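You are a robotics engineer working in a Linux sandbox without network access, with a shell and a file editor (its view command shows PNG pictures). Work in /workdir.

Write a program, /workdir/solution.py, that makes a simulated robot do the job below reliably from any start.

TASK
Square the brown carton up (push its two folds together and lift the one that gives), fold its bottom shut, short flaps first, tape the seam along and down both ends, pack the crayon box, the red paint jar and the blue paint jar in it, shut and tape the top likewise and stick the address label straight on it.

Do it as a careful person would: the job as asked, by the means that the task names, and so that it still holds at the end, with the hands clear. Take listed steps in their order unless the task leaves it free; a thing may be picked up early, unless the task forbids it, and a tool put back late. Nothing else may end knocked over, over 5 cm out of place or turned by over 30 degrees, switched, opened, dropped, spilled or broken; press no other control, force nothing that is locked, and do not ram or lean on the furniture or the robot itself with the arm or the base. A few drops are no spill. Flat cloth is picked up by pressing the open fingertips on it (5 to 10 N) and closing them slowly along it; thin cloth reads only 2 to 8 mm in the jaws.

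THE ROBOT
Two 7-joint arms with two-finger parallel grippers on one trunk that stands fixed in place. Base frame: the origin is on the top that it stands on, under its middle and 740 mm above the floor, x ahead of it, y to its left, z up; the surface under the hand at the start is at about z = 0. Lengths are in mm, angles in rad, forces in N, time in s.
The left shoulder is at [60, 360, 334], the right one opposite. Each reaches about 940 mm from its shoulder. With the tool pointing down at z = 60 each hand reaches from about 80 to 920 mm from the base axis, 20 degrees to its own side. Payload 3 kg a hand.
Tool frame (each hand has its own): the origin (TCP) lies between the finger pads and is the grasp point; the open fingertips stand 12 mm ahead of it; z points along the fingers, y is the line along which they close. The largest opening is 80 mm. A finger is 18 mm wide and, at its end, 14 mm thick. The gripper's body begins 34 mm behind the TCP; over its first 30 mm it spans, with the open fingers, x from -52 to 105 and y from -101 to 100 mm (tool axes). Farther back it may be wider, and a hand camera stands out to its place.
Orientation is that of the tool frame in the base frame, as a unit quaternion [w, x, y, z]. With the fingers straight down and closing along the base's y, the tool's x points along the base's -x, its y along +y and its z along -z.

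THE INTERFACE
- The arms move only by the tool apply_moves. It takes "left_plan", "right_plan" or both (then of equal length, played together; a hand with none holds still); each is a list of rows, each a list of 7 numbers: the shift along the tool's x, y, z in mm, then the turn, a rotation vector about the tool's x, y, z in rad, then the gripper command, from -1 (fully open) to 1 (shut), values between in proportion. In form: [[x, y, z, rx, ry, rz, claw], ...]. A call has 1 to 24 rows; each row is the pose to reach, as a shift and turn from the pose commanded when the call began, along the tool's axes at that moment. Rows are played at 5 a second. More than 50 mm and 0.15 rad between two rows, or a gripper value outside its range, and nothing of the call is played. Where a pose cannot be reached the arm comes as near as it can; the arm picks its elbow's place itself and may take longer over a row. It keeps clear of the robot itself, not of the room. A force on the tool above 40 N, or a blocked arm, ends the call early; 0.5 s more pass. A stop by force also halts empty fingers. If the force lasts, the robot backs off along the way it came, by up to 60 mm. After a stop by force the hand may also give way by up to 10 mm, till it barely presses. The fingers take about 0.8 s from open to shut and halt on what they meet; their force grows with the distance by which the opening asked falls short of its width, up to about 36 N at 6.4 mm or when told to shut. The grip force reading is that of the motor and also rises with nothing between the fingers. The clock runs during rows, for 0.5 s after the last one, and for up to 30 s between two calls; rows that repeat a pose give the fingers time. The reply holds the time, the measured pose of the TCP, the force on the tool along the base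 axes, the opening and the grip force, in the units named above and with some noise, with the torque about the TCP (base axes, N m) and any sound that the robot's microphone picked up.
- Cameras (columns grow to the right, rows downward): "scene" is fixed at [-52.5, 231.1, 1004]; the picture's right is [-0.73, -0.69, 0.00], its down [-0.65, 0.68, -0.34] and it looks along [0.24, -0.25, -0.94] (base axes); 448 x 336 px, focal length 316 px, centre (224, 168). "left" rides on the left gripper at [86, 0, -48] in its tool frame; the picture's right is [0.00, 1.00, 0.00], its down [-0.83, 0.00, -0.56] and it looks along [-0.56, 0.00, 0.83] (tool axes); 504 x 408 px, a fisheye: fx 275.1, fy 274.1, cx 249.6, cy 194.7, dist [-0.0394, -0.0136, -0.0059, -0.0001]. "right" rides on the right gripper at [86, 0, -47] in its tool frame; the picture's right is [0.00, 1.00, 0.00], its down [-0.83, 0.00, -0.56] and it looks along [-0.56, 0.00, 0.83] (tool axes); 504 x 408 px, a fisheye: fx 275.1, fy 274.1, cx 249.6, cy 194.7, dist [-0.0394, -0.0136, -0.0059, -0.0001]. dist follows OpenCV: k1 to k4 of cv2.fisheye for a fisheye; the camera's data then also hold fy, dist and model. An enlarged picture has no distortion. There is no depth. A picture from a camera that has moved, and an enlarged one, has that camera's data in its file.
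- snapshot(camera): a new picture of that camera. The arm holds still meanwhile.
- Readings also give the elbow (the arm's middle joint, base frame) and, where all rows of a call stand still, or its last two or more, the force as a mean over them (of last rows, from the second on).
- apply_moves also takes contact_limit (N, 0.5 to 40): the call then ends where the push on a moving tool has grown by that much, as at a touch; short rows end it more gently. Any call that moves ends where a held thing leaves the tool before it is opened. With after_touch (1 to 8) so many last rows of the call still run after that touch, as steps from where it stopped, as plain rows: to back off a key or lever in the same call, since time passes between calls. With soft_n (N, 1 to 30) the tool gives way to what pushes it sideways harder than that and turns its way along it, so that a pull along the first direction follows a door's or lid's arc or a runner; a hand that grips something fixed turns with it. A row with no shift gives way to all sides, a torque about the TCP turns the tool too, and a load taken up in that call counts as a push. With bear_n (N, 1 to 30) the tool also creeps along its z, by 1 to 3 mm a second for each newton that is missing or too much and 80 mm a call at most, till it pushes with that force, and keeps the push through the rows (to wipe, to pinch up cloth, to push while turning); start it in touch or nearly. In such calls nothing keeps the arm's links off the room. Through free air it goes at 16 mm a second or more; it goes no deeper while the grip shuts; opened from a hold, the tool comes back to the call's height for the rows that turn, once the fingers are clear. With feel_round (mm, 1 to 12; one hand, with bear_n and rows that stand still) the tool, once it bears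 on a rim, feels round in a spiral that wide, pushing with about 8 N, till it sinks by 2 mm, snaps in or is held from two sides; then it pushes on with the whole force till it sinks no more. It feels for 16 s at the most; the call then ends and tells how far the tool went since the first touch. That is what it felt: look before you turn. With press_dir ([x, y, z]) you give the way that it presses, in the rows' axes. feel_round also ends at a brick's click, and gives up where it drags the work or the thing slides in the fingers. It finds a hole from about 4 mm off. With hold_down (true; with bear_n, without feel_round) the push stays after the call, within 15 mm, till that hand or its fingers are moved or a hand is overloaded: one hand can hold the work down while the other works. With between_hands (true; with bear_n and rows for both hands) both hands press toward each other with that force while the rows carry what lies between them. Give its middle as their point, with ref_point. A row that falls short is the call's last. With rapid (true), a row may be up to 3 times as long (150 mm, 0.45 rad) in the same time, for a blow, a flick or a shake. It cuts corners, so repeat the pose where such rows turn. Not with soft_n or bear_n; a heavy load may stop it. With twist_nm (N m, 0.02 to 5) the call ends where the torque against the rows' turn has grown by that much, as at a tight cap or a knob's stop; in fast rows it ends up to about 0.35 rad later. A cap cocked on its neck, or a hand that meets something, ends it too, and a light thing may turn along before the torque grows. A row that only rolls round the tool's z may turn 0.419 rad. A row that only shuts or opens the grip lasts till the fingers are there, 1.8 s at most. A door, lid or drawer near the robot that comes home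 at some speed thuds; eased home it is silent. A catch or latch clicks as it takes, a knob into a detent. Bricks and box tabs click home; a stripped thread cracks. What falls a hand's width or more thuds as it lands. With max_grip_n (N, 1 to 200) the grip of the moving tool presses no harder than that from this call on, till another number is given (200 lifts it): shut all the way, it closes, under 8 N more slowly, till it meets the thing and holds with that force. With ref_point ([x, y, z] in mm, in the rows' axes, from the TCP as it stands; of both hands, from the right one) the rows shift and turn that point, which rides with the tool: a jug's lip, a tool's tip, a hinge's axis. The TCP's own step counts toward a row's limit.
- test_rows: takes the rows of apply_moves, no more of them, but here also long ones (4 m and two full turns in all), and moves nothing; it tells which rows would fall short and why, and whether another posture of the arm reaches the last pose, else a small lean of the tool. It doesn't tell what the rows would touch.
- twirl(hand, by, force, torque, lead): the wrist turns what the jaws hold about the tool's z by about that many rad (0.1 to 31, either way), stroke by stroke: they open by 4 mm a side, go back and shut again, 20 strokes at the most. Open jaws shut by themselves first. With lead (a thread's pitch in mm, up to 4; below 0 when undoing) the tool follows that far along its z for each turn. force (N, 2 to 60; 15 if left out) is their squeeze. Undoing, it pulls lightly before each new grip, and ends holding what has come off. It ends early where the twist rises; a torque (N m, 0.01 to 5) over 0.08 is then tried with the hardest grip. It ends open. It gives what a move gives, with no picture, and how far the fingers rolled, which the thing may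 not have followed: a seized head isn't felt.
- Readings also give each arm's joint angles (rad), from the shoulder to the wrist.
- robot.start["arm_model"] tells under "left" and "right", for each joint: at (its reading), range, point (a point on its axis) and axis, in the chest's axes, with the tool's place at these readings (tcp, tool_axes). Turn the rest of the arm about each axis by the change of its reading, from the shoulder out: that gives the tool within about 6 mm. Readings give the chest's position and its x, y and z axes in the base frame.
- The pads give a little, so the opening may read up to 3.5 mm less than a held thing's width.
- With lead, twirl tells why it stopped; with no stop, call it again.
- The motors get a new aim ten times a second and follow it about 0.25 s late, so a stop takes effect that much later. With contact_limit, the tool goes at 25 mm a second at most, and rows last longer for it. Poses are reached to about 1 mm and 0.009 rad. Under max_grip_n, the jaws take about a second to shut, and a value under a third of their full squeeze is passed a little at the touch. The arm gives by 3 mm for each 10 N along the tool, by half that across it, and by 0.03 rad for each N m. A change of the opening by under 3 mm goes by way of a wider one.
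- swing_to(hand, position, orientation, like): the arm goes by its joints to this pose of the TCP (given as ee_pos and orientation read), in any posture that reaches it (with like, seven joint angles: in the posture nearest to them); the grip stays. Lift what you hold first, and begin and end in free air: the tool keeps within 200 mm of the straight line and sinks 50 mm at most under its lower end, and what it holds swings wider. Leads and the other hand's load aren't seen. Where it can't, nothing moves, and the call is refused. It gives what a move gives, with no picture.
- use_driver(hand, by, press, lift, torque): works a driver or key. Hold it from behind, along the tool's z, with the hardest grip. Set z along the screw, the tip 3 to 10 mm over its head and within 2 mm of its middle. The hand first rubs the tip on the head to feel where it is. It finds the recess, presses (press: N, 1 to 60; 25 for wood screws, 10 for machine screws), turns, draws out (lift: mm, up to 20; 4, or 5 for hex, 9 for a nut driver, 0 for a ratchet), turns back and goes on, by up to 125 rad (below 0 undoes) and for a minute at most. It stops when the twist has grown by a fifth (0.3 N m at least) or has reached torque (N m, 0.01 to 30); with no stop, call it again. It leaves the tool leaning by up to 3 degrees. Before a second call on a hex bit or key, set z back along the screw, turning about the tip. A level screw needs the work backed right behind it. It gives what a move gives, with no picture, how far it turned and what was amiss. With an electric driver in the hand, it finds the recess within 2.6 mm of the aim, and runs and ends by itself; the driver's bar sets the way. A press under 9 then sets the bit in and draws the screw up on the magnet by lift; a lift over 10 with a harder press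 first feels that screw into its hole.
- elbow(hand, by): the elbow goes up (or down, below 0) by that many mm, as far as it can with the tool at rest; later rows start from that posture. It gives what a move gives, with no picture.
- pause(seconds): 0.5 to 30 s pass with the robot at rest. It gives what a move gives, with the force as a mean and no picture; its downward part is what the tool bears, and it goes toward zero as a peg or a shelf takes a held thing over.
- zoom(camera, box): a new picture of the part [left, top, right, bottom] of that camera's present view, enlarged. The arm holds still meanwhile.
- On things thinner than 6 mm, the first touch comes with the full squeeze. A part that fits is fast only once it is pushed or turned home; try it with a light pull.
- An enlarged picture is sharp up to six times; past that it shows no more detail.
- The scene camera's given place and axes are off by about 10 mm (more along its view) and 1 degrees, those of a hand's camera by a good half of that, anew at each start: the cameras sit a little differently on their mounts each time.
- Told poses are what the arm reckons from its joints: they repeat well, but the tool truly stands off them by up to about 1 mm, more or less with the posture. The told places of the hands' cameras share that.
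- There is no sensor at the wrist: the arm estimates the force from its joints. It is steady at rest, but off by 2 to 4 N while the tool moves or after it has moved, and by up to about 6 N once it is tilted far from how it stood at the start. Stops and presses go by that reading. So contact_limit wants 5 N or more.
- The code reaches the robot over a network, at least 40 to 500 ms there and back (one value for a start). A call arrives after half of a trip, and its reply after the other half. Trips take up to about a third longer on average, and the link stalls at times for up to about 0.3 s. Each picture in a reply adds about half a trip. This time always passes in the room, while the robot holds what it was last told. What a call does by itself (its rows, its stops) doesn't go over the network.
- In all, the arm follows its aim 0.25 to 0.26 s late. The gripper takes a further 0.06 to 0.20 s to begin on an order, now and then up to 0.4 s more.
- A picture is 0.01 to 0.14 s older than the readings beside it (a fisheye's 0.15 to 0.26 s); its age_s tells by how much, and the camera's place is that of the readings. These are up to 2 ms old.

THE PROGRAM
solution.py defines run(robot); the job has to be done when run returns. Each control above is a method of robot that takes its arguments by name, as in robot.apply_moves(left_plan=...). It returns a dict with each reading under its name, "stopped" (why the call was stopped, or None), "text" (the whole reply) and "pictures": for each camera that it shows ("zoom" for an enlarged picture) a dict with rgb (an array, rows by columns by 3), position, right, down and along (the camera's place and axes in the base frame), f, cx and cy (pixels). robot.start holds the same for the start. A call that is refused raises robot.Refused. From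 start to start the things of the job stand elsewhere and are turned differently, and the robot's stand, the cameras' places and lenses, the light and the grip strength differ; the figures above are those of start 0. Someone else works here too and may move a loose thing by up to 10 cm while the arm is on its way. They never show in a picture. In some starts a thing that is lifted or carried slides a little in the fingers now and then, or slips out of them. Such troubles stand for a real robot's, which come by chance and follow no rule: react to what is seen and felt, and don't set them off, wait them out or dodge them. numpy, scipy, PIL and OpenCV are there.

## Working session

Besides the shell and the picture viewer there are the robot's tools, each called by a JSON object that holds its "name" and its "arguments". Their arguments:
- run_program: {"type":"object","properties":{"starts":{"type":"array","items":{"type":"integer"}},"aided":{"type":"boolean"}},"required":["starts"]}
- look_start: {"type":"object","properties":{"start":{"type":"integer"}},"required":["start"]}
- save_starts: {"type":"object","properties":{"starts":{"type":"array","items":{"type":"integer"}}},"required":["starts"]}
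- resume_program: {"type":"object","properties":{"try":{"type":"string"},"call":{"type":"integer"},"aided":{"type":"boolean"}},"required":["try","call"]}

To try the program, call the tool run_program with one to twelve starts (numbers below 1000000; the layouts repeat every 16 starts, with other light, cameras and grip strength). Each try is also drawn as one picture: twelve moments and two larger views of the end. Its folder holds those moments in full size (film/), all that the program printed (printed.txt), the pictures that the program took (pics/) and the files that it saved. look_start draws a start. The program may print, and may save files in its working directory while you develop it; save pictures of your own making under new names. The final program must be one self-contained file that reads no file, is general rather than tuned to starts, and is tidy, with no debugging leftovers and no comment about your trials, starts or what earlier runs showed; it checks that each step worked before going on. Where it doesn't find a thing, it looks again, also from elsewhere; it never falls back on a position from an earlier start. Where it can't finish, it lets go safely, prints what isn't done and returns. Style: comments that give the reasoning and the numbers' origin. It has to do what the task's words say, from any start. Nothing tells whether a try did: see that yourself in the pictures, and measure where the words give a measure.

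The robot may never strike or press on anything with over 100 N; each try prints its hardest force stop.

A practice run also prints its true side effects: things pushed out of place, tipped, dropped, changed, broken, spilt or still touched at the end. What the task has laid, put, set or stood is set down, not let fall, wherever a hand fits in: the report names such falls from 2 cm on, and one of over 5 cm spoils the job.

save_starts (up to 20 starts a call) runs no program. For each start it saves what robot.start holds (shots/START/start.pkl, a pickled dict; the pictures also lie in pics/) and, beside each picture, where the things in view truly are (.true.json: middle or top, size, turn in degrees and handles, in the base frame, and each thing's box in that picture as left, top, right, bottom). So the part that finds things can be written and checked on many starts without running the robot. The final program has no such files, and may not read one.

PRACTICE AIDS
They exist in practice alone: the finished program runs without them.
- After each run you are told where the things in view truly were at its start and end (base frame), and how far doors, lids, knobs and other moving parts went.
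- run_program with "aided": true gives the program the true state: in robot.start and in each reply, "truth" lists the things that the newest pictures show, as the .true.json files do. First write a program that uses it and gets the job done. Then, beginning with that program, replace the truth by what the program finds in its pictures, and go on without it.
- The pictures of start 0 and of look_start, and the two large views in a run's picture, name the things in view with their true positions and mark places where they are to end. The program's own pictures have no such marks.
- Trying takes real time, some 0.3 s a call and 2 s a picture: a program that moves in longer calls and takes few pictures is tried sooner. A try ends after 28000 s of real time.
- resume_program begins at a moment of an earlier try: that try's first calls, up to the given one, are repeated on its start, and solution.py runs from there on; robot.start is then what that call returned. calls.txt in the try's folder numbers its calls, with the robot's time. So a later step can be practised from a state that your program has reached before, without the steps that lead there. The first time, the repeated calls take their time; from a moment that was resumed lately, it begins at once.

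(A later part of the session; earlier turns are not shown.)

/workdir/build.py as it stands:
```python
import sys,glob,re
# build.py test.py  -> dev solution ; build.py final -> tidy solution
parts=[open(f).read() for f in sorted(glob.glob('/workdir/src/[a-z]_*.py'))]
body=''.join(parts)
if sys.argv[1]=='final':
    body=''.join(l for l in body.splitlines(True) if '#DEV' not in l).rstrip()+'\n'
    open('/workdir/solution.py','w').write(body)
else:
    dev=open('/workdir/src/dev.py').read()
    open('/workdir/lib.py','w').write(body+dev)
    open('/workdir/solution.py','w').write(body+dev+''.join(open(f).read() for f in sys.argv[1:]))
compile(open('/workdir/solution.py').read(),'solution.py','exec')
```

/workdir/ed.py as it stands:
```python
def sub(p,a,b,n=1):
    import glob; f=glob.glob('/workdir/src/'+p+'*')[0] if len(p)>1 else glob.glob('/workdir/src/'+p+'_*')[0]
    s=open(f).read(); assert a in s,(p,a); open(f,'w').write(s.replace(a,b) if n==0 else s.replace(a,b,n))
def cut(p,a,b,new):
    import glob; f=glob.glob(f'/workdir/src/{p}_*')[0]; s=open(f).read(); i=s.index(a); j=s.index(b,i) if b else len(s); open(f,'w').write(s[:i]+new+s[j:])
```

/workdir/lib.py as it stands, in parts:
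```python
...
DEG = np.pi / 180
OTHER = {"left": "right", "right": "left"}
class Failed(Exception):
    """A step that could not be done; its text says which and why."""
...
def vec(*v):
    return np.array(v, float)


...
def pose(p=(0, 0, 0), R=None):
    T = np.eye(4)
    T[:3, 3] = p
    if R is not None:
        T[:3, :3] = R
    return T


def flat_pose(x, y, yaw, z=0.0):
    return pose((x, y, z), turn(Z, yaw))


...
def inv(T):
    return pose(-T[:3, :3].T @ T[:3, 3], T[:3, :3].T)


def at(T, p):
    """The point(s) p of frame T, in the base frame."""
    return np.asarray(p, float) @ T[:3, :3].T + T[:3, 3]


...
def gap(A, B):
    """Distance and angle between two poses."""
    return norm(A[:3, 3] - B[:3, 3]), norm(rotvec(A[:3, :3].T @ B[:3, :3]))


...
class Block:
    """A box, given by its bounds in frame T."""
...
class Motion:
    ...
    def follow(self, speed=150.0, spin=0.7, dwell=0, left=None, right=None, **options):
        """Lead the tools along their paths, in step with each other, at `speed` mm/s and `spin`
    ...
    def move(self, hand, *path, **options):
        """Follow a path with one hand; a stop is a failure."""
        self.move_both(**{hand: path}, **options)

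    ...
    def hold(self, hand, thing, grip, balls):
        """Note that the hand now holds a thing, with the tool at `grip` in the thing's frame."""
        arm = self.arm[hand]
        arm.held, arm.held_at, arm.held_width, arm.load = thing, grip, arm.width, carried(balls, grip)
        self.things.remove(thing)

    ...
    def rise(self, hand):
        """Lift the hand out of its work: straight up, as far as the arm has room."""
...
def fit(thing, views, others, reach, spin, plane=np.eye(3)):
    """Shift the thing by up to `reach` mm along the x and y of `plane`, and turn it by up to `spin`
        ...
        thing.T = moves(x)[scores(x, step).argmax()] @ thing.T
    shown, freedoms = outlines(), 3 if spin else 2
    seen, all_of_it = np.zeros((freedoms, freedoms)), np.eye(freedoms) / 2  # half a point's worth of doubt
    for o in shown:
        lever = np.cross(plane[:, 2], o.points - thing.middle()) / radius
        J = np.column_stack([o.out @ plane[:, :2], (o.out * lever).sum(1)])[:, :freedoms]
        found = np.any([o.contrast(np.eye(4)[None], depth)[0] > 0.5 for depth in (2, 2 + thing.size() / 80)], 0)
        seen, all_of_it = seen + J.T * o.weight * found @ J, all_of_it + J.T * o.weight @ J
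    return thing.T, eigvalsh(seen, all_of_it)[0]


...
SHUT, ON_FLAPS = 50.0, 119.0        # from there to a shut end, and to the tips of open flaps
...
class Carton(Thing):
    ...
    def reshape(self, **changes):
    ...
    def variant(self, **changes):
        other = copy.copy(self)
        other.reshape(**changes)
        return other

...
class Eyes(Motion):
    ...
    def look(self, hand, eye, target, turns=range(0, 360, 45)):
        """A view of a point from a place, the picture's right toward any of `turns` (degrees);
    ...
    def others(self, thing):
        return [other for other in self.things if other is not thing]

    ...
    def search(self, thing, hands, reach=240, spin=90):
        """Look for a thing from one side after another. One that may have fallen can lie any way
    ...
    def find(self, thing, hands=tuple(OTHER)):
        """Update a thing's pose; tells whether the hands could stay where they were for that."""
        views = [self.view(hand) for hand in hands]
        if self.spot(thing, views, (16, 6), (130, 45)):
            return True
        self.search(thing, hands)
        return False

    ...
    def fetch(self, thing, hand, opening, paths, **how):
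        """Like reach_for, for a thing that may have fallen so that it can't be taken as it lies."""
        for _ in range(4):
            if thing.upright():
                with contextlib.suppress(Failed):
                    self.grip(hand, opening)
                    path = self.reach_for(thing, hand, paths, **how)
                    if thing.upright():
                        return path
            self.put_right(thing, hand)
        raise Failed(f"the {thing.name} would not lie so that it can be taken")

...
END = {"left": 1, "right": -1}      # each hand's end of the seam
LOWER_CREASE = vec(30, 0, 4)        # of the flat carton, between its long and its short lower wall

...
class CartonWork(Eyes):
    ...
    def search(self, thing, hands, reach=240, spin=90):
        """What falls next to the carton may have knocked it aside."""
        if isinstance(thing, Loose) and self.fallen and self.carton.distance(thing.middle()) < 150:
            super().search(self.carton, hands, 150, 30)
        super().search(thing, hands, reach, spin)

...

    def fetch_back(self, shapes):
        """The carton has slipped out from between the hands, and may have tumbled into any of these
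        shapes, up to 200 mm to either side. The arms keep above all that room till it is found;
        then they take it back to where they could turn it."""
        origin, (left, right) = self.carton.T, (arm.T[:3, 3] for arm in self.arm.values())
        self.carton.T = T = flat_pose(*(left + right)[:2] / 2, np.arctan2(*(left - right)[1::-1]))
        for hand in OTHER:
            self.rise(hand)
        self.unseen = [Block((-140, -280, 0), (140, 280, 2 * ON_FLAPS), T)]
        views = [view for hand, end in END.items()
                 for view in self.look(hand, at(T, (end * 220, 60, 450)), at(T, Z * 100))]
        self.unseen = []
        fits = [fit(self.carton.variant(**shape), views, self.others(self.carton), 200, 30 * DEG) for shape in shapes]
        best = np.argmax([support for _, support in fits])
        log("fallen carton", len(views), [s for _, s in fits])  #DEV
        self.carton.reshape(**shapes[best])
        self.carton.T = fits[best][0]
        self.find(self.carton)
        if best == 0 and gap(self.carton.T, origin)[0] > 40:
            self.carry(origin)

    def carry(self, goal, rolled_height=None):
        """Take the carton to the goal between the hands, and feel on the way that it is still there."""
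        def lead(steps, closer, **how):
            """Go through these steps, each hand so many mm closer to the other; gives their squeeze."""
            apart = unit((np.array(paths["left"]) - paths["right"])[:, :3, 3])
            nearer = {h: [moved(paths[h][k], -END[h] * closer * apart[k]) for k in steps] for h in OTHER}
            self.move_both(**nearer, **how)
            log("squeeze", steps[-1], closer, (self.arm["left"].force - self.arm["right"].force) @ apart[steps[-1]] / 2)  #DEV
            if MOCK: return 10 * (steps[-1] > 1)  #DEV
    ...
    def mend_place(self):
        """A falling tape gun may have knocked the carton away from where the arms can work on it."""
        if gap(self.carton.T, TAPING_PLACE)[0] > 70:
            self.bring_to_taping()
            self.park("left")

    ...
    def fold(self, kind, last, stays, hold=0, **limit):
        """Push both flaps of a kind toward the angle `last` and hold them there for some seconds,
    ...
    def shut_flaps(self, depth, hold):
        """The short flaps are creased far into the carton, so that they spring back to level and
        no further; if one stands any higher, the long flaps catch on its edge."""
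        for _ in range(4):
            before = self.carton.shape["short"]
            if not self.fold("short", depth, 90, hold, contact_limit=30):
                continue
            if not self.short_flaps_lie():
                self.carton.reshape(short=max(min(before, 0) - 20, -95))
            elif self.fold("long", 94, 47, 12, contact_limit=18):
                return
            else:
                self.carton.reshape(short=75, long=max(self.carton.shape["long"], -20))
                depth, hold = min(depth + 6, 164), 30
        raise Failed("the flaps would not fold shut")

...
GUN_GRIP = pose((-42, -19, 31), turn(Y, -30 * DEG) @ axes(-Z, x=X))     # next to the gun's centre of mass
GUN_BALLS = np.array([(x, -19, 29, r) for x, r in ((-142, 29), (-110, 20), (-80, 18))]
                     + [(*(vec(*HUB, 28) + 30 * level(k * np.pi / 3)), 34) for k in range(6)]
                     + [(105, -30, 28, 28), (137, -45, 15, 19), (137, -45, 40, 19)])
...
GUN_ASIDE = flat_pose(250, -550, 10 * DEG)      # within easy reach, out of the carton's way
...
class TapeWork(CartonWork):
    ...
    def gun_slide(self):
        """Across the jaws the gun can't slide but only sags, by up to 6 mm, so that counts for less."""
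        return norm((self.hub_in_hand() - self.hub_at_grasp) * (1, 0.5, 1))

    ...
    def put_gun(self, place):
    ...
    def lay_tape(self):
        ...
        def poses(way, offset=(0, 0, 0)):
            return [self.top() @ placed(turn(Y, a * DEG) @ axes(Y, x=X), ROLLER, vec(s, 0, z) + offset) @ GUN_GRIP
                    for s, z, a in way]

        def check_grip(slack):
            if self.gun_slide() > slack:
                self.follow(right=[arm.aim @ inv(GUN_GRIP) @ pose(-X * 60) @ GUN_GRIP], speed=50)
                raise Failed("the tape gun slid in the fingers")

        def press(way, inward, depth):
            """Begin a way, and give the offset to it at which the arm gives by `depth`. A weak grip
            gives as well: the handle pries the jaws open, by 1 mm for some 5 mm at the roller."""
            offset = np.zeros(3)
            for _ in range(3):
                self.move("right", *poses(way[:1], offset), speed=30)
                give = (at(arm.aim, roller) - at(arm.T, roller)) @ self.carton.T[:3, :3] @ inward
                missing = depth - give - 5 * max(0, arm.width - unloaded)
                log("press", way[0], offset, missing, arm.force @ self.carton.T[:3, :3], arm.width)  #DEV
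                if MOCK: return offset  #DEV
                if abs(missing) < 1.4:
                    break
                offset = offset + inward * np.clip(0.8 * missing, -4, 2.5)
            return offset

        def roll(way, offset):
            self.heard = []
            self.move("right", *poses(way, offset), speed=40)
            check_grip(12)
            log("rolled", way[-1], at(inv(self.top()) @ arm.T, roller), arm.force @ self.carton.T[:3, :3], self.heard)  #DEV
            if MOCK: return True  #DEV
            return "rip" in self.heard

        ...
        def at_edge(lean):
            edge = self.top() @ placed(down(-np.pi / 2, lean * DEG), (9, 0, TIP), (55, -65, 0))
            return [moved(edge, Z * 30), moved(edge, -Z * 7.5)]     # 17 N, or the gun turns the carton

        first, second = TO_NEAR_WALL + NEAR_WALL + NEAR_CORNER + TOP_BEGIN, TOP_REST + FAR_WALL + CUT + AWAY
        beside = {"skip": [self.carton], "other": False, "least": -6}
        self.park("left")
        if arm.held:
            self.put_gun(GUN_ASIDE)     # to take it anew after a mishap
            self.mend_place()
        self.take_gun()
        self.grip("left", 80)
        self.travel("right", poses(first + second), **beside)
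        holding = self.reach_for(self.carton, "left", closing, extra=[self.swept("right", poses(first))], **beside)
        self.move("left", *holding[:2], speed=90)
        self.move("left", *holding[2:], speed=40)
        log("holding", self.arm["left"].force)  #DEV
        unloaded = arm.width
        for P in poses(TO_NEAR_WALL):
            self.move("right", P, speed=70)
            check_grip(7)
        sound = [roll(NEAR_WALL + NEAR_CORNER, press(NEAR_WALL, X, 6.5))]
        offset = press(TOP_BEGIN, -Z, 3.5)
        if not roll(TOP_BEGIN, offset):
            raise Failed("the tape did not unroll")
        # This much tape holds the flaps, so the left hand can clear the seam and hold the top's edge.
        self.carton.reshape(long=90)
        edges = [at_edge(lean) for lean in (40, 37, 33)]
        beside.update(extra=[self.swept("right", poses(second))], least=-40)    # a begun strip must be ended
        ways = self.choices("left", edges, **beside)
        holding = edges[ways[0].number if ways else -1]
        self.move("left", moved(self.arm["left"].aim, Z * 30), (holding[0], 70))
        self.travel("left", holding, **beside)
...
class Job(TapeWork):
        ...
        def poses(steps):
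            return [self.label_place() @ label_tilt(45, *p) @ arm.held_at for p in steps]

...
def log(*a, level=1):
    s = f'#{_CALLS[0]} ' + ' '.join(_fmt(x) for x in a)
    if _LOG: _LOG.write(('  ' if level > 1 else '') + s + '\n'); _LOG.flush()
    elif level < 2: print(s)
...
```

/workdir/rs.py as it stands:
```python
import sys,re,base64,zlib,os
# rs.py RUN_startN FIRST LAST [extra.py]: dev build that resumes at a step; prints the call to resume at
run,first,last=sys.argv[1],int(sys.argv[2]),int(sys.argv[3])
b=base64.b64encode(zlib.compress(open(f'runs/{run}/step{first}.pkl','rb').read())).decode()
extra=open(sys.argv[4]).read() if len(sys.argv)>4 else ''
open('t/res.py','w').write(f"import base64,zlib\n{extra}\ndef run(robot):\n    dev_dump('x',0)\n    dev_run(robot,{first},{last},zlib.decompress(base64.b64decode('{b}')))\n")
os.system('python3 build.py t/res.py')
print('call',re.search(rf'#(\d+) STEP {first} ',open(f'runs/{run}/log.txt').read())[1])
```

```bash
cd /workdir; python3 lg.py 082_start237 1 | awk '/STEP 5/{f=1} f' | cut -c1-140 | head -9; grep -A12 CRASH runs/082_start237/log.txt | cut -c1-130 | grep -v "^ *[~^]*$" | head -12; python3 lg.py 082_start239 1 | awk '/STEP 5/{f=1} f' | grep -v " route " | cut -c1-130 | head -32
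```

```text
119 s5 STEP 5 tape the bottom clock 314.2 cpu 57
128 s5 spot tape gun 16 sup 0.65 [126.3 -511.0] 10.00 moved 1.89
128 s5 spot tape gun 130 sup 0.27 [127.6 -514.0] 14.8 moved 3.01
131 s5 take tape gun 33.3
132 s5 FAILED the jaws missed the tape gun tape > lay_tape > take_gun > take
137 s5 spot tape gun 16 sup -0.00 [134.2 -560.2] -0.10 moved 25.8
137 s5 spot tape gun 130 sup -0.00 [133.6 -554.3] -9.47 moved 19.9
137 s5 CRASH   File "solution.py", line 1262, in reach_for
137 s5 StopIteration
#137 CRASH   File "solution.py", line 1262, in reach_for
    return self.approach(thing, lambda T: {hand: paths(T)}, **how)[hand]
  File "solution.py", line 1254, in approach
    stayed = hidden or self.find(thing, list(chosen))
  File "solution.py", line 1231, in find
    if self.spot(thing, views, (16, 6), (130, 45)):
  File "solution.py", line 1206, in spot
    support, T = next(f for f in found if f[0] >= 0.94 * best)      # of near equals, the likelier
StopIteration
119 s5 STEP 5 tape the bottom clock 295.1 cpu 58
125 s5 swing right [440.3 -739.4 243.7] q [-0.91 0.00 0.01 2.45 -1.45 0.11 -2.13] off 0.39 None
128 s5 spot tape gun 16 sup 0.86 [168.2 -513.8] 9.82 moved 1.13
131 s5 take tape gun 21.8
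132 s5 hub 0.97 [-1.75 -2.00 1.50]
135 s5 refused right [-2.29 0.84 1.58 2.75 -1.78 0.17 -1.09] it found no way there; nothing moved
135 s5 refused right [-1.66 -0.09 0.75 2.80 -2.22 -0.13 -2.08] it found no way there; nothing moved
139 s5 refused right [0.15 -0.64 -0.78 2.77 -1.27 -0.02 -0.50] it found no way there; nothing moved
145 s5 swing left [438.8 -96.8 316.5] q [0.64 0.04 0.22 2.14 0.12 0.72 -0.44] off 0.20 None
146 s5 spot carton 16 sup 0.92 [457.0 -145.0] 104.9 moved 2.37
148 s5 spot carton 16 sup 0.96 [457.5 -145.7] 104.8 moved 0.90
150 s5 holding [0.40 0.00 8.90]
152 s5 hub 0.95 [0.00 1.00 1.25]
154 s5 hub 0.97 [0.00 1.00 0.75]
155 s5 TEXT heard: rip
155 s5 press (-108 -34 50) [0.00 0.00 0.00] -0.05 [-2.98 -1.90 -7.70] 22.2
156 s5 TEXT heard: rip, rip
157 s5 hub 0.97 [6.25 1.75 1.00]
157 s5 rolled (-99 17 72) [-104.3 -0.43 15.2] [-4.73 -1.85 -1.50] (rip rip)
158 s5 press (-93 8 76) [0.00 0.00 0.00] -6.46 [-11.1 -1.09 18.6] 22.6
159 s5 press (-93 8 76) [0.00 0.00 4.00] -2.74 [-8.16 -2.70 8.20] 22.6
160 s5 press (-93 8 76) [0.00 0.00 6.19] -0.90 [-6.81 -3.47 2.80] 22.6
162 s5 hub 0.69 [-7.00 14.8 4.00]
162 s5 rolled (-40 8 88) [-49.9 -2.83 14.0] [-5.95 -2.56 1.90] ()
162 s5 FAILED the tape did not unroll tape > lay_tape
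166 s5 hub 0.94 [4.25 1.50 0.00]
167 s5 TEXT heard: snap
179 s5 spot tape gun 16 sup 0.87 [255.2 -550.3] 9.45 moved 5.20
182 s5 spot tape gun 16 sup 0.91 [254.4 -549.8] 9.45 moved 0.90
185 s5 take tape gun 21.8
186 s5 hub 0.97 [-1.25 -1.50 2.25]
198 s5 swing left [443.3 -93.9 316.2] q [0.59 0.05 0.26 2.12 0.15 0.74 -0.56] off 0.20 None
```

```bash
cd /workdir && cat > q2.py <<'EOF'
from ed import *
sub('d','    return thing.T, eigvalsh(seen, all_of_it)[0]','    return thing.T, max(eigvalsh(seen, all_of_it)[0], 0.0)')
sub('g','''            super().search(self.carton, hands, 150, 30)
''','''            with contextlib.suppress(Failed):
                super().search(self.carton, hands, 150, 30)
''')
cut('g','    def fetch_back(self, shapes):','    def carry(self, goal','''    def find_as(self, shapes):
        """After a mishap the carton may have any of these shapes, and lie up to 200 mm away. The
        arms keep above all that room till it is found. Gives the number of its shape."""
        T = self.carton.T
        self.unseen = [Block((-140, -280, 0), (140, 280, 2 * ON_FLAPS), T)]
        views = [view for hand, end in END.items()
                 for view in self.look(hand, at(T, (end * 220, 60, 450)), at(T, Z * 100))]
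        self.unseen = []
        fits = [fit(self.carton.variant(**shape), views, self.others(self.carton), 200, 30 * DEG) for shape in shapes]
        best = np.argmax([support for _, support in fits])
        log("fallen carton", len(views), [s for _, s in fits])  #DEV
        self.carton.reshape(**shapes[best])
        self.carton.T = fits[best][0]
        self.find(self.carton)
        return best

    def fetch_back(self, shapes):
        """Find the carton that has slipped out from between the hands. If it still has the first of
        these shapes, take it back to where the arms could turn it."""
        origin, (left, right) = self.carton.T, (arm.T[:3, 3] for arm in self.arm.values())
        self.carton.T = flat_pose(*(left + right)[:2] / 2, np.arctan2(*(left - right)[1::-1]))
        for hand in OTHER:
            self.rise(hand)
        if self.find_as(shapes) == 0 and gap(self.carton.T, origin)[0] > 40:
            self.carry(origin)

''')
sub('g','"""A falling tape gun may have knocked the carton away from where the arms can work on it."""','"""A mishap in taping may have shifted the carton from where the arms can work on it."""')
sub('h','''        def check_grip(slack):
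            if self.gun_slide() > slack:
                self.follow(right=[arm.aim @ inv(GUN_GRIP) @ pose(-X * 60) @ GUN_GRIP], speed=50)
                raise Failed("the tape gun slid in the fingers")
''','''        def break_off(why):
            """Drawn straight back, the gun cuts the tape, which would else drag the carton along."""
            self.follow(right=[arm.aim @ inv(GUN_GRIP) @ pose(-X * 60) @ GUN_GRIP], speed=50)
            raise Failed(why)

        def lead(path, speed):
            if self.follow(right=path, speed=speed):
                break_off("the tape gun was stopped")

        def check_grip(slack):
            if self.gun_slide() > slack:
                break_off("the tape gun slid in the fingers")
''')
sub('h','''                self.move("right", *poses(way[:1], offset), speed=30)''','''                lead(poses(way[:1], offset), 30)''')
sub('h','''            self.move("right", *poses(way, offset), speed=40)''','''            lead(poses(way, offset), 40)''')
sub('h','''            raise Failed("the tape did not unroll")''','''            break_off("the tape did not unroll")''')
sub('h','''            self.put_gun(GUN_ASIDE)     # to take it anew after a mishap
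''','''            self.put_gun(GUN_ASIDE)     # to take it anew after a mishap
            self.find_as([{"long": HALF_SHUT}, {"long": 90}])       # a scrap of tape may hold the flaps
''')
sub('g','''LOWER_CREASE = vec(30, 0, 4)''','''HALF_SHUT = 47                      # degrees to which the creased long flaps spring back
LOWER_CREASE = vec(30, 0, 4)''')
sub('g','self.fold("long", 94, 47, 12','self.fold("long", 94, HALF_SHUT, 12')
EOF
python3 q2.py; python3 lg.py 082_start233 1 | grep -B1 -A2 "40 N\|above\|overload\|force on the tool" | cut -c1-250 | head -8;  python3 lg.py 082_start239 2 162 168 | grep -v "choices\|route" | cut -c1-120
cat > t/r2.py <<'EOF'
def dev_setup(job):
    job.gun_home = job.gun.T; job.hub_at_grasp = vec(0, 0, 0); job.arm['right'].opening = 0
    job.hold('right', job.gun, GUN_GRIP, GUN_BALLS)
EOF
python3 rs.py 082_start239 5 6 t/r2.py
```

```text
60 s2 table left -0.01 [2.30 -0.60 2.70]
61 s2 rows right t 151.3 [456.8 -436.7 14.5] err [0.19 0.40 6.99] 0.00 F [-0.30 1.00 1.50] w 49.9 q [-0.28 0.40 0.09 2.55 0.87 0.37 0.59] row 11 (right hand): the force on the tool passed its limit at 40 N (the readings are from after t
61 s2 table right -0.08 [-0.30 1.00 1.50]
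63 s2 edges [-169.2 2.28 3.76] [169.0 0.86 10.2] [4.00 49.5 7.70]
== runs/082_start239
162 s hub 0.69 [-7.00 14.8 4.00]
162 s rolled (-40 8 88) [-49.9 -2.83 14.0] [-5.95 -2.56 1.90] ()
162 s FAILED the tape did not unroll tape > lay_tape
163 s rows left t 380.7 [443.0 -93.1 279.1] err [-0.57 -0.06 -0.21] 0.00 F [-1.10 1.20 -0.60] w 19.5 q [0.61 0.10 0.24 2
164 s swing left [527.2 228.4 355.1] q [0.15 -0.27 0.10 2.33 0.07 0.96 -0.45] off 0.01 None
165 s swing left [399.7 480.1 400.2] q [-0.32 -0.63 -0.02 2.49 -0.01 1.28 -0.33] off 0.00 None
166 s hub 0.94 [4.25 1.50 0.00]
167 s TEXT heard: snap
167 s swing right [467.9 -250.5 385.6] q [0.90 -0.90 -0.68 2.85 -1.98 0.59 0.67] off 0.02 None
168 s swing right [464.7 -296.8 380.6] q [0.80 -0.98 -0.81 2.86 -1.42 0.46 0.64] off 0.05 None
call 119
```

```bash
cd /workdir && wc -l src/*.py && cat t/r2.py
```

```text
   256 src/a_geom.py
   122 src/b_kin.py
    20 src/base0.py
   404 src/c_motion.py
   213 src/d_view.py
   136 src/dev.py
   136 src/e_things.py
   217 src/f_eyes.py
   406 src/g_carton.py
   232 src/h_tape.py
   308 src/i_job.py
  2450 total
def dev_setup(job):
    job.gun_home = job.gun.T; job.hub_at_grasp = vec(0, 0, 0); job.arm['right'].opening = 0
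    job.hold('right', job.gun, GUN_GRIP, GUN_BALLS)
```

```bash
cd /workdir && cat src/h_tape.py
```

```text
# ------------------------------------------------------------------ taping

GUN_GRIP = pose((-42, -19, 31), turn(Y, -30 * DEG) @ axes(-Z, x=X))     # next to the gun's centre of mass
GUN_BALLS = np.array([(x, -19, 29, r) for x, r in ((-142, 29), (-110, 20), (-80, 18))]
                     + [(*(vec(*HUB, 28) + 30 * level(k * np.pi / 3)), 34) for k in range(6)]
                     + [(105, -30, 28, 28), (137, -45, 15, 19), (137, -45, 40, 19)])
SLID_BALLS = np.vstack([GUN_BALLS + (x, 0, 0, x / 10) for x in (0, 55, 110)])   # anywhere along the handle
GUN_ASIDE = flat_pose(250, -550, 10 * DEG)      # within easy reach, out of the carton's way

# The roller's way: along the seam and above the top (mm), and how far the gun's nose points down
# (degrees). Tape sticks only where the roller, 11 mm in radius, presses with some 6 N, so the way
# runs as far inside the carton as the arm gives at that force: 6.5 mm on the walls, 3.5 on the
# top. It rounds the corners in the air, where the roller would catch. The gun turns as it goes, so
# that only the roller touches; turned back at the end, its blade meets the wall and cuts.
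TO_NEAR_WALL = [(-170, -20, 50), (-120, -34, 50)]
NEAR_WALL = [(-108, -34, 50), (-108, -3, 50)]
NEAR_CORNER = [(-112, 8, 50), (-109, 16, 55), (-99, 17, 72)]
TOP_BEGIN = [(-93, 8, 76), (-68, 8, 85), (-40, 8, 88)]
TOP_REST = [(0, 7, 120), (60, 6, 130), (98, 6, 130), (110, 8, 130), (118, 6, 142), (120, -8, 155)]
FAR_WALL = [(108, -8, 155), (108, -42, 155)]
CUT = [(109, -42, 140), (110, -42, 134), (112, -42, 130), (113, -42, 127), (114, -42, 124), (115, -42, 120)]
AWAY = [(135, -38, 130), (150, -35, 134)]


def closing_path(camera):
    """From the middle of the top: the open hand comes down astride the two long flaps, which stand
    half open, and shuts as it sinks, so that each finger stays 60 mm from its flap's crease."""
    R = turn(Y, 15 * DEG) @ axes(-Z, x=camera * X)
    path = []
    for a in vec(45, 55, 65, 75, 85, 90) * DEG:
        inward, up = 60 * np.sin(a) - 4 * np.cos(a), 60 * np.cos(a) + 4 * np.sin(a) - 2
        path.append((placed(R, (9 * camera, 0, TIP), (60, 0, up)), 2 * (70 - inward)))
    first, (last, shut) = path[0][0], path[-1]
    return [(moved(first, Z * 90), 80), (first, 80)] + path + [(moved(last, -Z * 6), shut)]


class TapeWork(CartonWork):
    """Tapes the carton's upper seam: the right hand leads the gun, the left holds the carton."""

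    def __init__(self, robot):
        super().__init__(robot)
        self.gun, self.gun_home, self.hub_at_grasp = tape_gun(), None, None
        self.tape_heard = None      # of a strip that is laid but not yet looked at

    def top(self, T=None):
        return (self.carton.T if T is None else T) @ pose(Z * (self.carton.height + SHUT))

    def within_reach(self, T):
        """The pose beside T at which the gun can be held. The middle of the hand, which reaches
        101 mm to either side, must stay 208 mm from the axis of the arm's foot."""
        def shortfall(U):
            return max(0, 208 - norm((at(U @ GUN_GRIP, -65 * Z) - self.arm["right"].chain.shoulder)[:2]))
        return min((T @ pose(Y * side * d) for d in range(0, 25, 4) for side in (-1, 1)), key=shortfall)

    def gun_paths(self, T):
        """Near the arm's foot the hand has to come in from farther out."""
        G = self.within_reach(T) @ GUN_GRIP
        return [[moved(G, (*d, 100)), moved(G, Z * 45), G] for d in ((60, -60), (100, -30), (30, -100), (0, 0))]

    def hub_in_hand(self):
        """How far the held gun's hub is seen off its place; infinite if it is nowhere near."""
        arm, view = self.arm["right"], self.view("right")
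        view.robot = []
        hub = Thing("hub", [RED], [Post(HUB, 36, 53.9, 54.1)], T=arm.T @ inv(GUN_GRIP))
        for plane in ([0, 1, 2], [2, 0, 1]):        # across the view, then along the jaws
            hub.T, support = fit(hub, [view], [], 10, 0, hub.T[:3, plane])
        log("hub", support, (GUN_GRIP @ inv(arm.T) @ hub.T)[:3, 3]); dev_held(self, "right")  #DEV
        if MOCK: return np.zeros(3)  #DEV
        return (GUN_GRIP @ inv(arm.T) @ hub.T)[:3, 3] if support > 0.25 else np.full(3, np.inf)

    def gun_slide(self):
        """Across the jaws the gun can't slide but only sags, by up to 6 mm, so that counts for less."""
        return norm((self.hub_in_hand() - self.hub_at_grasp) * (1, 0.5, 1))

    def take_gun(self):
        """If the gun lies too near the arm's foot, the inner finger draws it out as the jaws shut."""
        path = self.fetch(self.gun, "right", 80, self.gun_paths, least=-8, fingers=False)
        if self.gun_home is None:
            self.gun_home = self.gun.T
        self.move("right", *path[1:], speed=70)
        self.follow(right=[(path[-1], opening) for opening in np.linspace(80, HANDLE, 10)])
        self.gun.T = path[-1] @ inv(GUN_GRIP)
        self.take("right", self.gun, HANDLE, GUN_BALLS)
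        self.hub_at_grasp = self.hub_in_hand()
        if norm(self.hub_at_grasp) > 9:     # the camera alone may err by 7 mm
            self.let_go("right", 46, self.gun.T)
            raise Failed("the tape gun does not sit right in the jaws")
        self.move("right", *path[1::-1], speed=70)

    def put_gun(self, place):
        if not self.arm["right"].held:
            self.take_gun()
        elif self.gun_slide() > 10:
            self.arm["right"].load = carried(SLID_BALLS, GUN_GRIP)
        paths = self.gun_paths(moved(place, Z * 1.5))       # the gun sags by that much in the grip
        path = paths[self.travel("right", *paths, least=-8, fingers=False, load=NO_LOAD)]
        if not self.follow(right=path[1:2], speed=70):
            self.follow(right=path[2:], speed=40, contact_limit=15)
        self.let_go("right", 46, self.within_reach(place))
        self.move("right", *path[1::-1])
        self.find(self.gun, ["right"])

    def return_gun(self):
        self.put_gun(self.gun_home)
        off, askew = gap(self.gun.T, self.gun_home)
        if off > 36 or askew > 15 * DEG:
            raise Failed("the tape gun does not lie where it was found")

    def lay_tape(self):
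        """Lay one strip; tells whether it was heard to unroll on the near wall, the top and the far wall."""
        arm, roller = self.arm["right"], at(inv(GUN_GRIP), ROLLER)

        def poses(way, offset=(0, 0, 0)):
            return [self.top() @ placed(turn(Y, a * DEG) @ axes(Y, x=X), ROLLER, vec(s, 0, z) + offset) @ GUN_GRIP
                    for s, z, a in way]

        def break_off(why):
            """Drawn straight back, the gun cuts the tape, which would else drag the carton along."""
            self.follow(right=[arm.aim @ inv(GUN_GRIP) @ pose(-X * 60) @ GUN_GRIP], speed=50)
            raise Failed(why)

        def lead(path, speed):
            if self.follow(right=path, speed=speed):
                break_off("the tape gun was stopped")

        def check_grip(slack):
            if self.gun_slide() > slack:
                break_off("the tape gun slid in the fingers")

        def press(way, inward, depth):
            """Begin a way, and give the offset to it at which the arm gives by `depth`. A weak grip
            gives as well: the handle pries the jaws open, by 1 mm for some 5 mm at the roller."""
            offset = np.zeros(3)
            for _ in range(3):
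                lead(poses(way[:1], offset), 30)
                give = (at(arm.aim, roller) - at(arm.T, roller)) @ self.carton.T[:3, :3] @ inward
                missing = depth - give - 5 * max(0, arm.width - unloaded)
                log("press", way[0], offset, missing, arm.force @ self.carton.T[:3, :3], arm.width)  #DEV
                if MOCK: return offset  #DEV
                if abs(missing) < 1.4:
                    break
                offset = offset + inward * np.clip(0.8 * missing, -4, 2.5)
            return offset

        def roll(way, offset):
            self.heard = []
            lead(poses(way, offset), 40)
            check_grip(12)
            log("rolled", way[-1], at(inv(self.top()) @ arm.T, roller), arm.force @ self.carton.T[:3, :3], self.heard)  #DEV
            if MOCK: return True  #DEV
            return "rip" in self.heard

        def closing(T):
            return [[(self.top(T) @ P, opening) for P, opening in closing_path(camera)] for camera in (1, -1)]

        def at_edge(lean):
            edge = self.top() @ placed(down(-np.pi / 2, lean * DEG), (9, 0, TIP), (55, -65, 0))
            return [moved(edge, Z * 30), moved(edge, -Z * 7.5)]     # 17 N, or the gun turns the carton

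        first, second = TO_NEAR_WALL + NEAR_WALL + NEAR_CORNER + TOP_BEGIN, TOP_REST + FAR_WALL + CUT + AWAY
        beside = {"skip": [self.carton], "other": False, "least": -6}
        self.park("left")
        if arm.held:
            self.put_gun(GUN_ASIDE)     # to take it anew after a mishap
            self.find_as([{"long": HALF_SHUT}, {"long": 90}])       # a scrap of tape may hold the flaps
            self.mend_place()
        self.take_gun()
        self.grip("left", 80)
        self.travel("right", poses(first + second), **beside)
        holding = self.reach_for(self.carton, "left", closing, extra=[self.swept("right", poses(first))], **beside)
        self.move("left", *holding[:2], speed=90)
        self.move("left", *holding[2:], speed=40)
        log("holding", self.arm["left"].force)  #DEV
        unloaded = arm.width
        for P in poses(TO_NEAR_WALL):
            self.move("right", P, speed=70)
            check_grip(7)
        sound = [roll(NEAR_WALL + NEAR_CORNER, press(NEAR_WALL, X, 6.5))]
        offset = press(TOP_BEGIN, -Z, 3.5)
        if not roll(TOP_BEGIN, offset):
            break_off("the tape did not unroll")
        # This much tape holds the flaps, so the left hand can clear the seam and hold the top's edge.
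        self.carton.reshape(long=90)
        edges = [at_edge(lean) for lean in (40, 37, 33)]
        beside.update(extra=[self.swept("right", poses(second))], least=-40)    # a begun strip must be ended
        ways = self.choices("left", edges, **beside)
        holding = edges[ways[0].number if ways else -1]
        self.move("left", moved(self.arm["left"].aim, Z * 30), (holding[0], 70))
        self.travel("left", holding, **beside)
        self.move("left", holding[1], speed=30)
        log("holding", self.arm["left"].force)  #DEV
        sound.append(roll(TOP_REST, offset))
        offset = press(FAR_WALL, -X, 6.5)
        sound.append(roll(FAR_WALL, offset))
        self.heard = []
        for P in poses(CUT, offset):
            if "snap" not in self.heard:
                self.move("right", P, speed=30)
        self.move("right", *poses(AWAY), speed=70)
        self.move("left", holding[0])
        self.park("left")
        log("sound", sound)  #DEV
        return sound

    def tape_shows(self):
        """Whether orange tape is seen on the near wall, all along the top and on the far wall: each
        hand looks at its own end, and compares the middle of the seam with the bare card beside it."""
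        views = [view for hand, end in END.items()
                 for view in self.look(hand, at(self.top(), (end * 230, 30, 190)), at(self.top(), (end * 70, 0, 0)))]
        if len(views) < 2 or not self.spot(self.carton, views, (30, 12), (130, 45)):
            return [False] * 3

        def taped(view, T, along):
            tint = view.colour(grid(T, along, vec(-48, -42, -12, 0, 12, 42, 48)), view.logarithms()) @ ORANGE
            log("tape", 1, (tint[2:5].mean(0) - np.median(tint[[0, 1, 5, 6]], 0)).round(1).tolist())  #DEV
            if MOCK: return True  #DEV
            return np.mean(tint[2:5].mean(0) - np.median(tint[[0, 1, 5, 6]], 0) > 0.25) > 0.8

        ends = list(zip(views, END.values()))
        far, near = (taped(view, self.top() @ pose(end * HALF_LONG * X, turn(Y, np.pi / 2)), np.arange(8, 37, 4))
                     for view, end in ends)
        return [near, all(taped(view, self.top(), end * np.arange(0, 97, 4)) for view, end in ends), far]

    def tape(self):
        """Glare can hide tape from the camera, and a short stretch may unroll without a sound, so
        each stretch has to be either seen or heard."""
        self.tape_heard = self.tape_heard or self.lay_tape()
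        self.put_gun(GUN_ASIDE)
        heard, self.tape_heard = self.tape_heard, None
        if not np.logical_or(heard, self.tape_shows()).all():
            raise Failed("the tape did not stick all along the seam")
```

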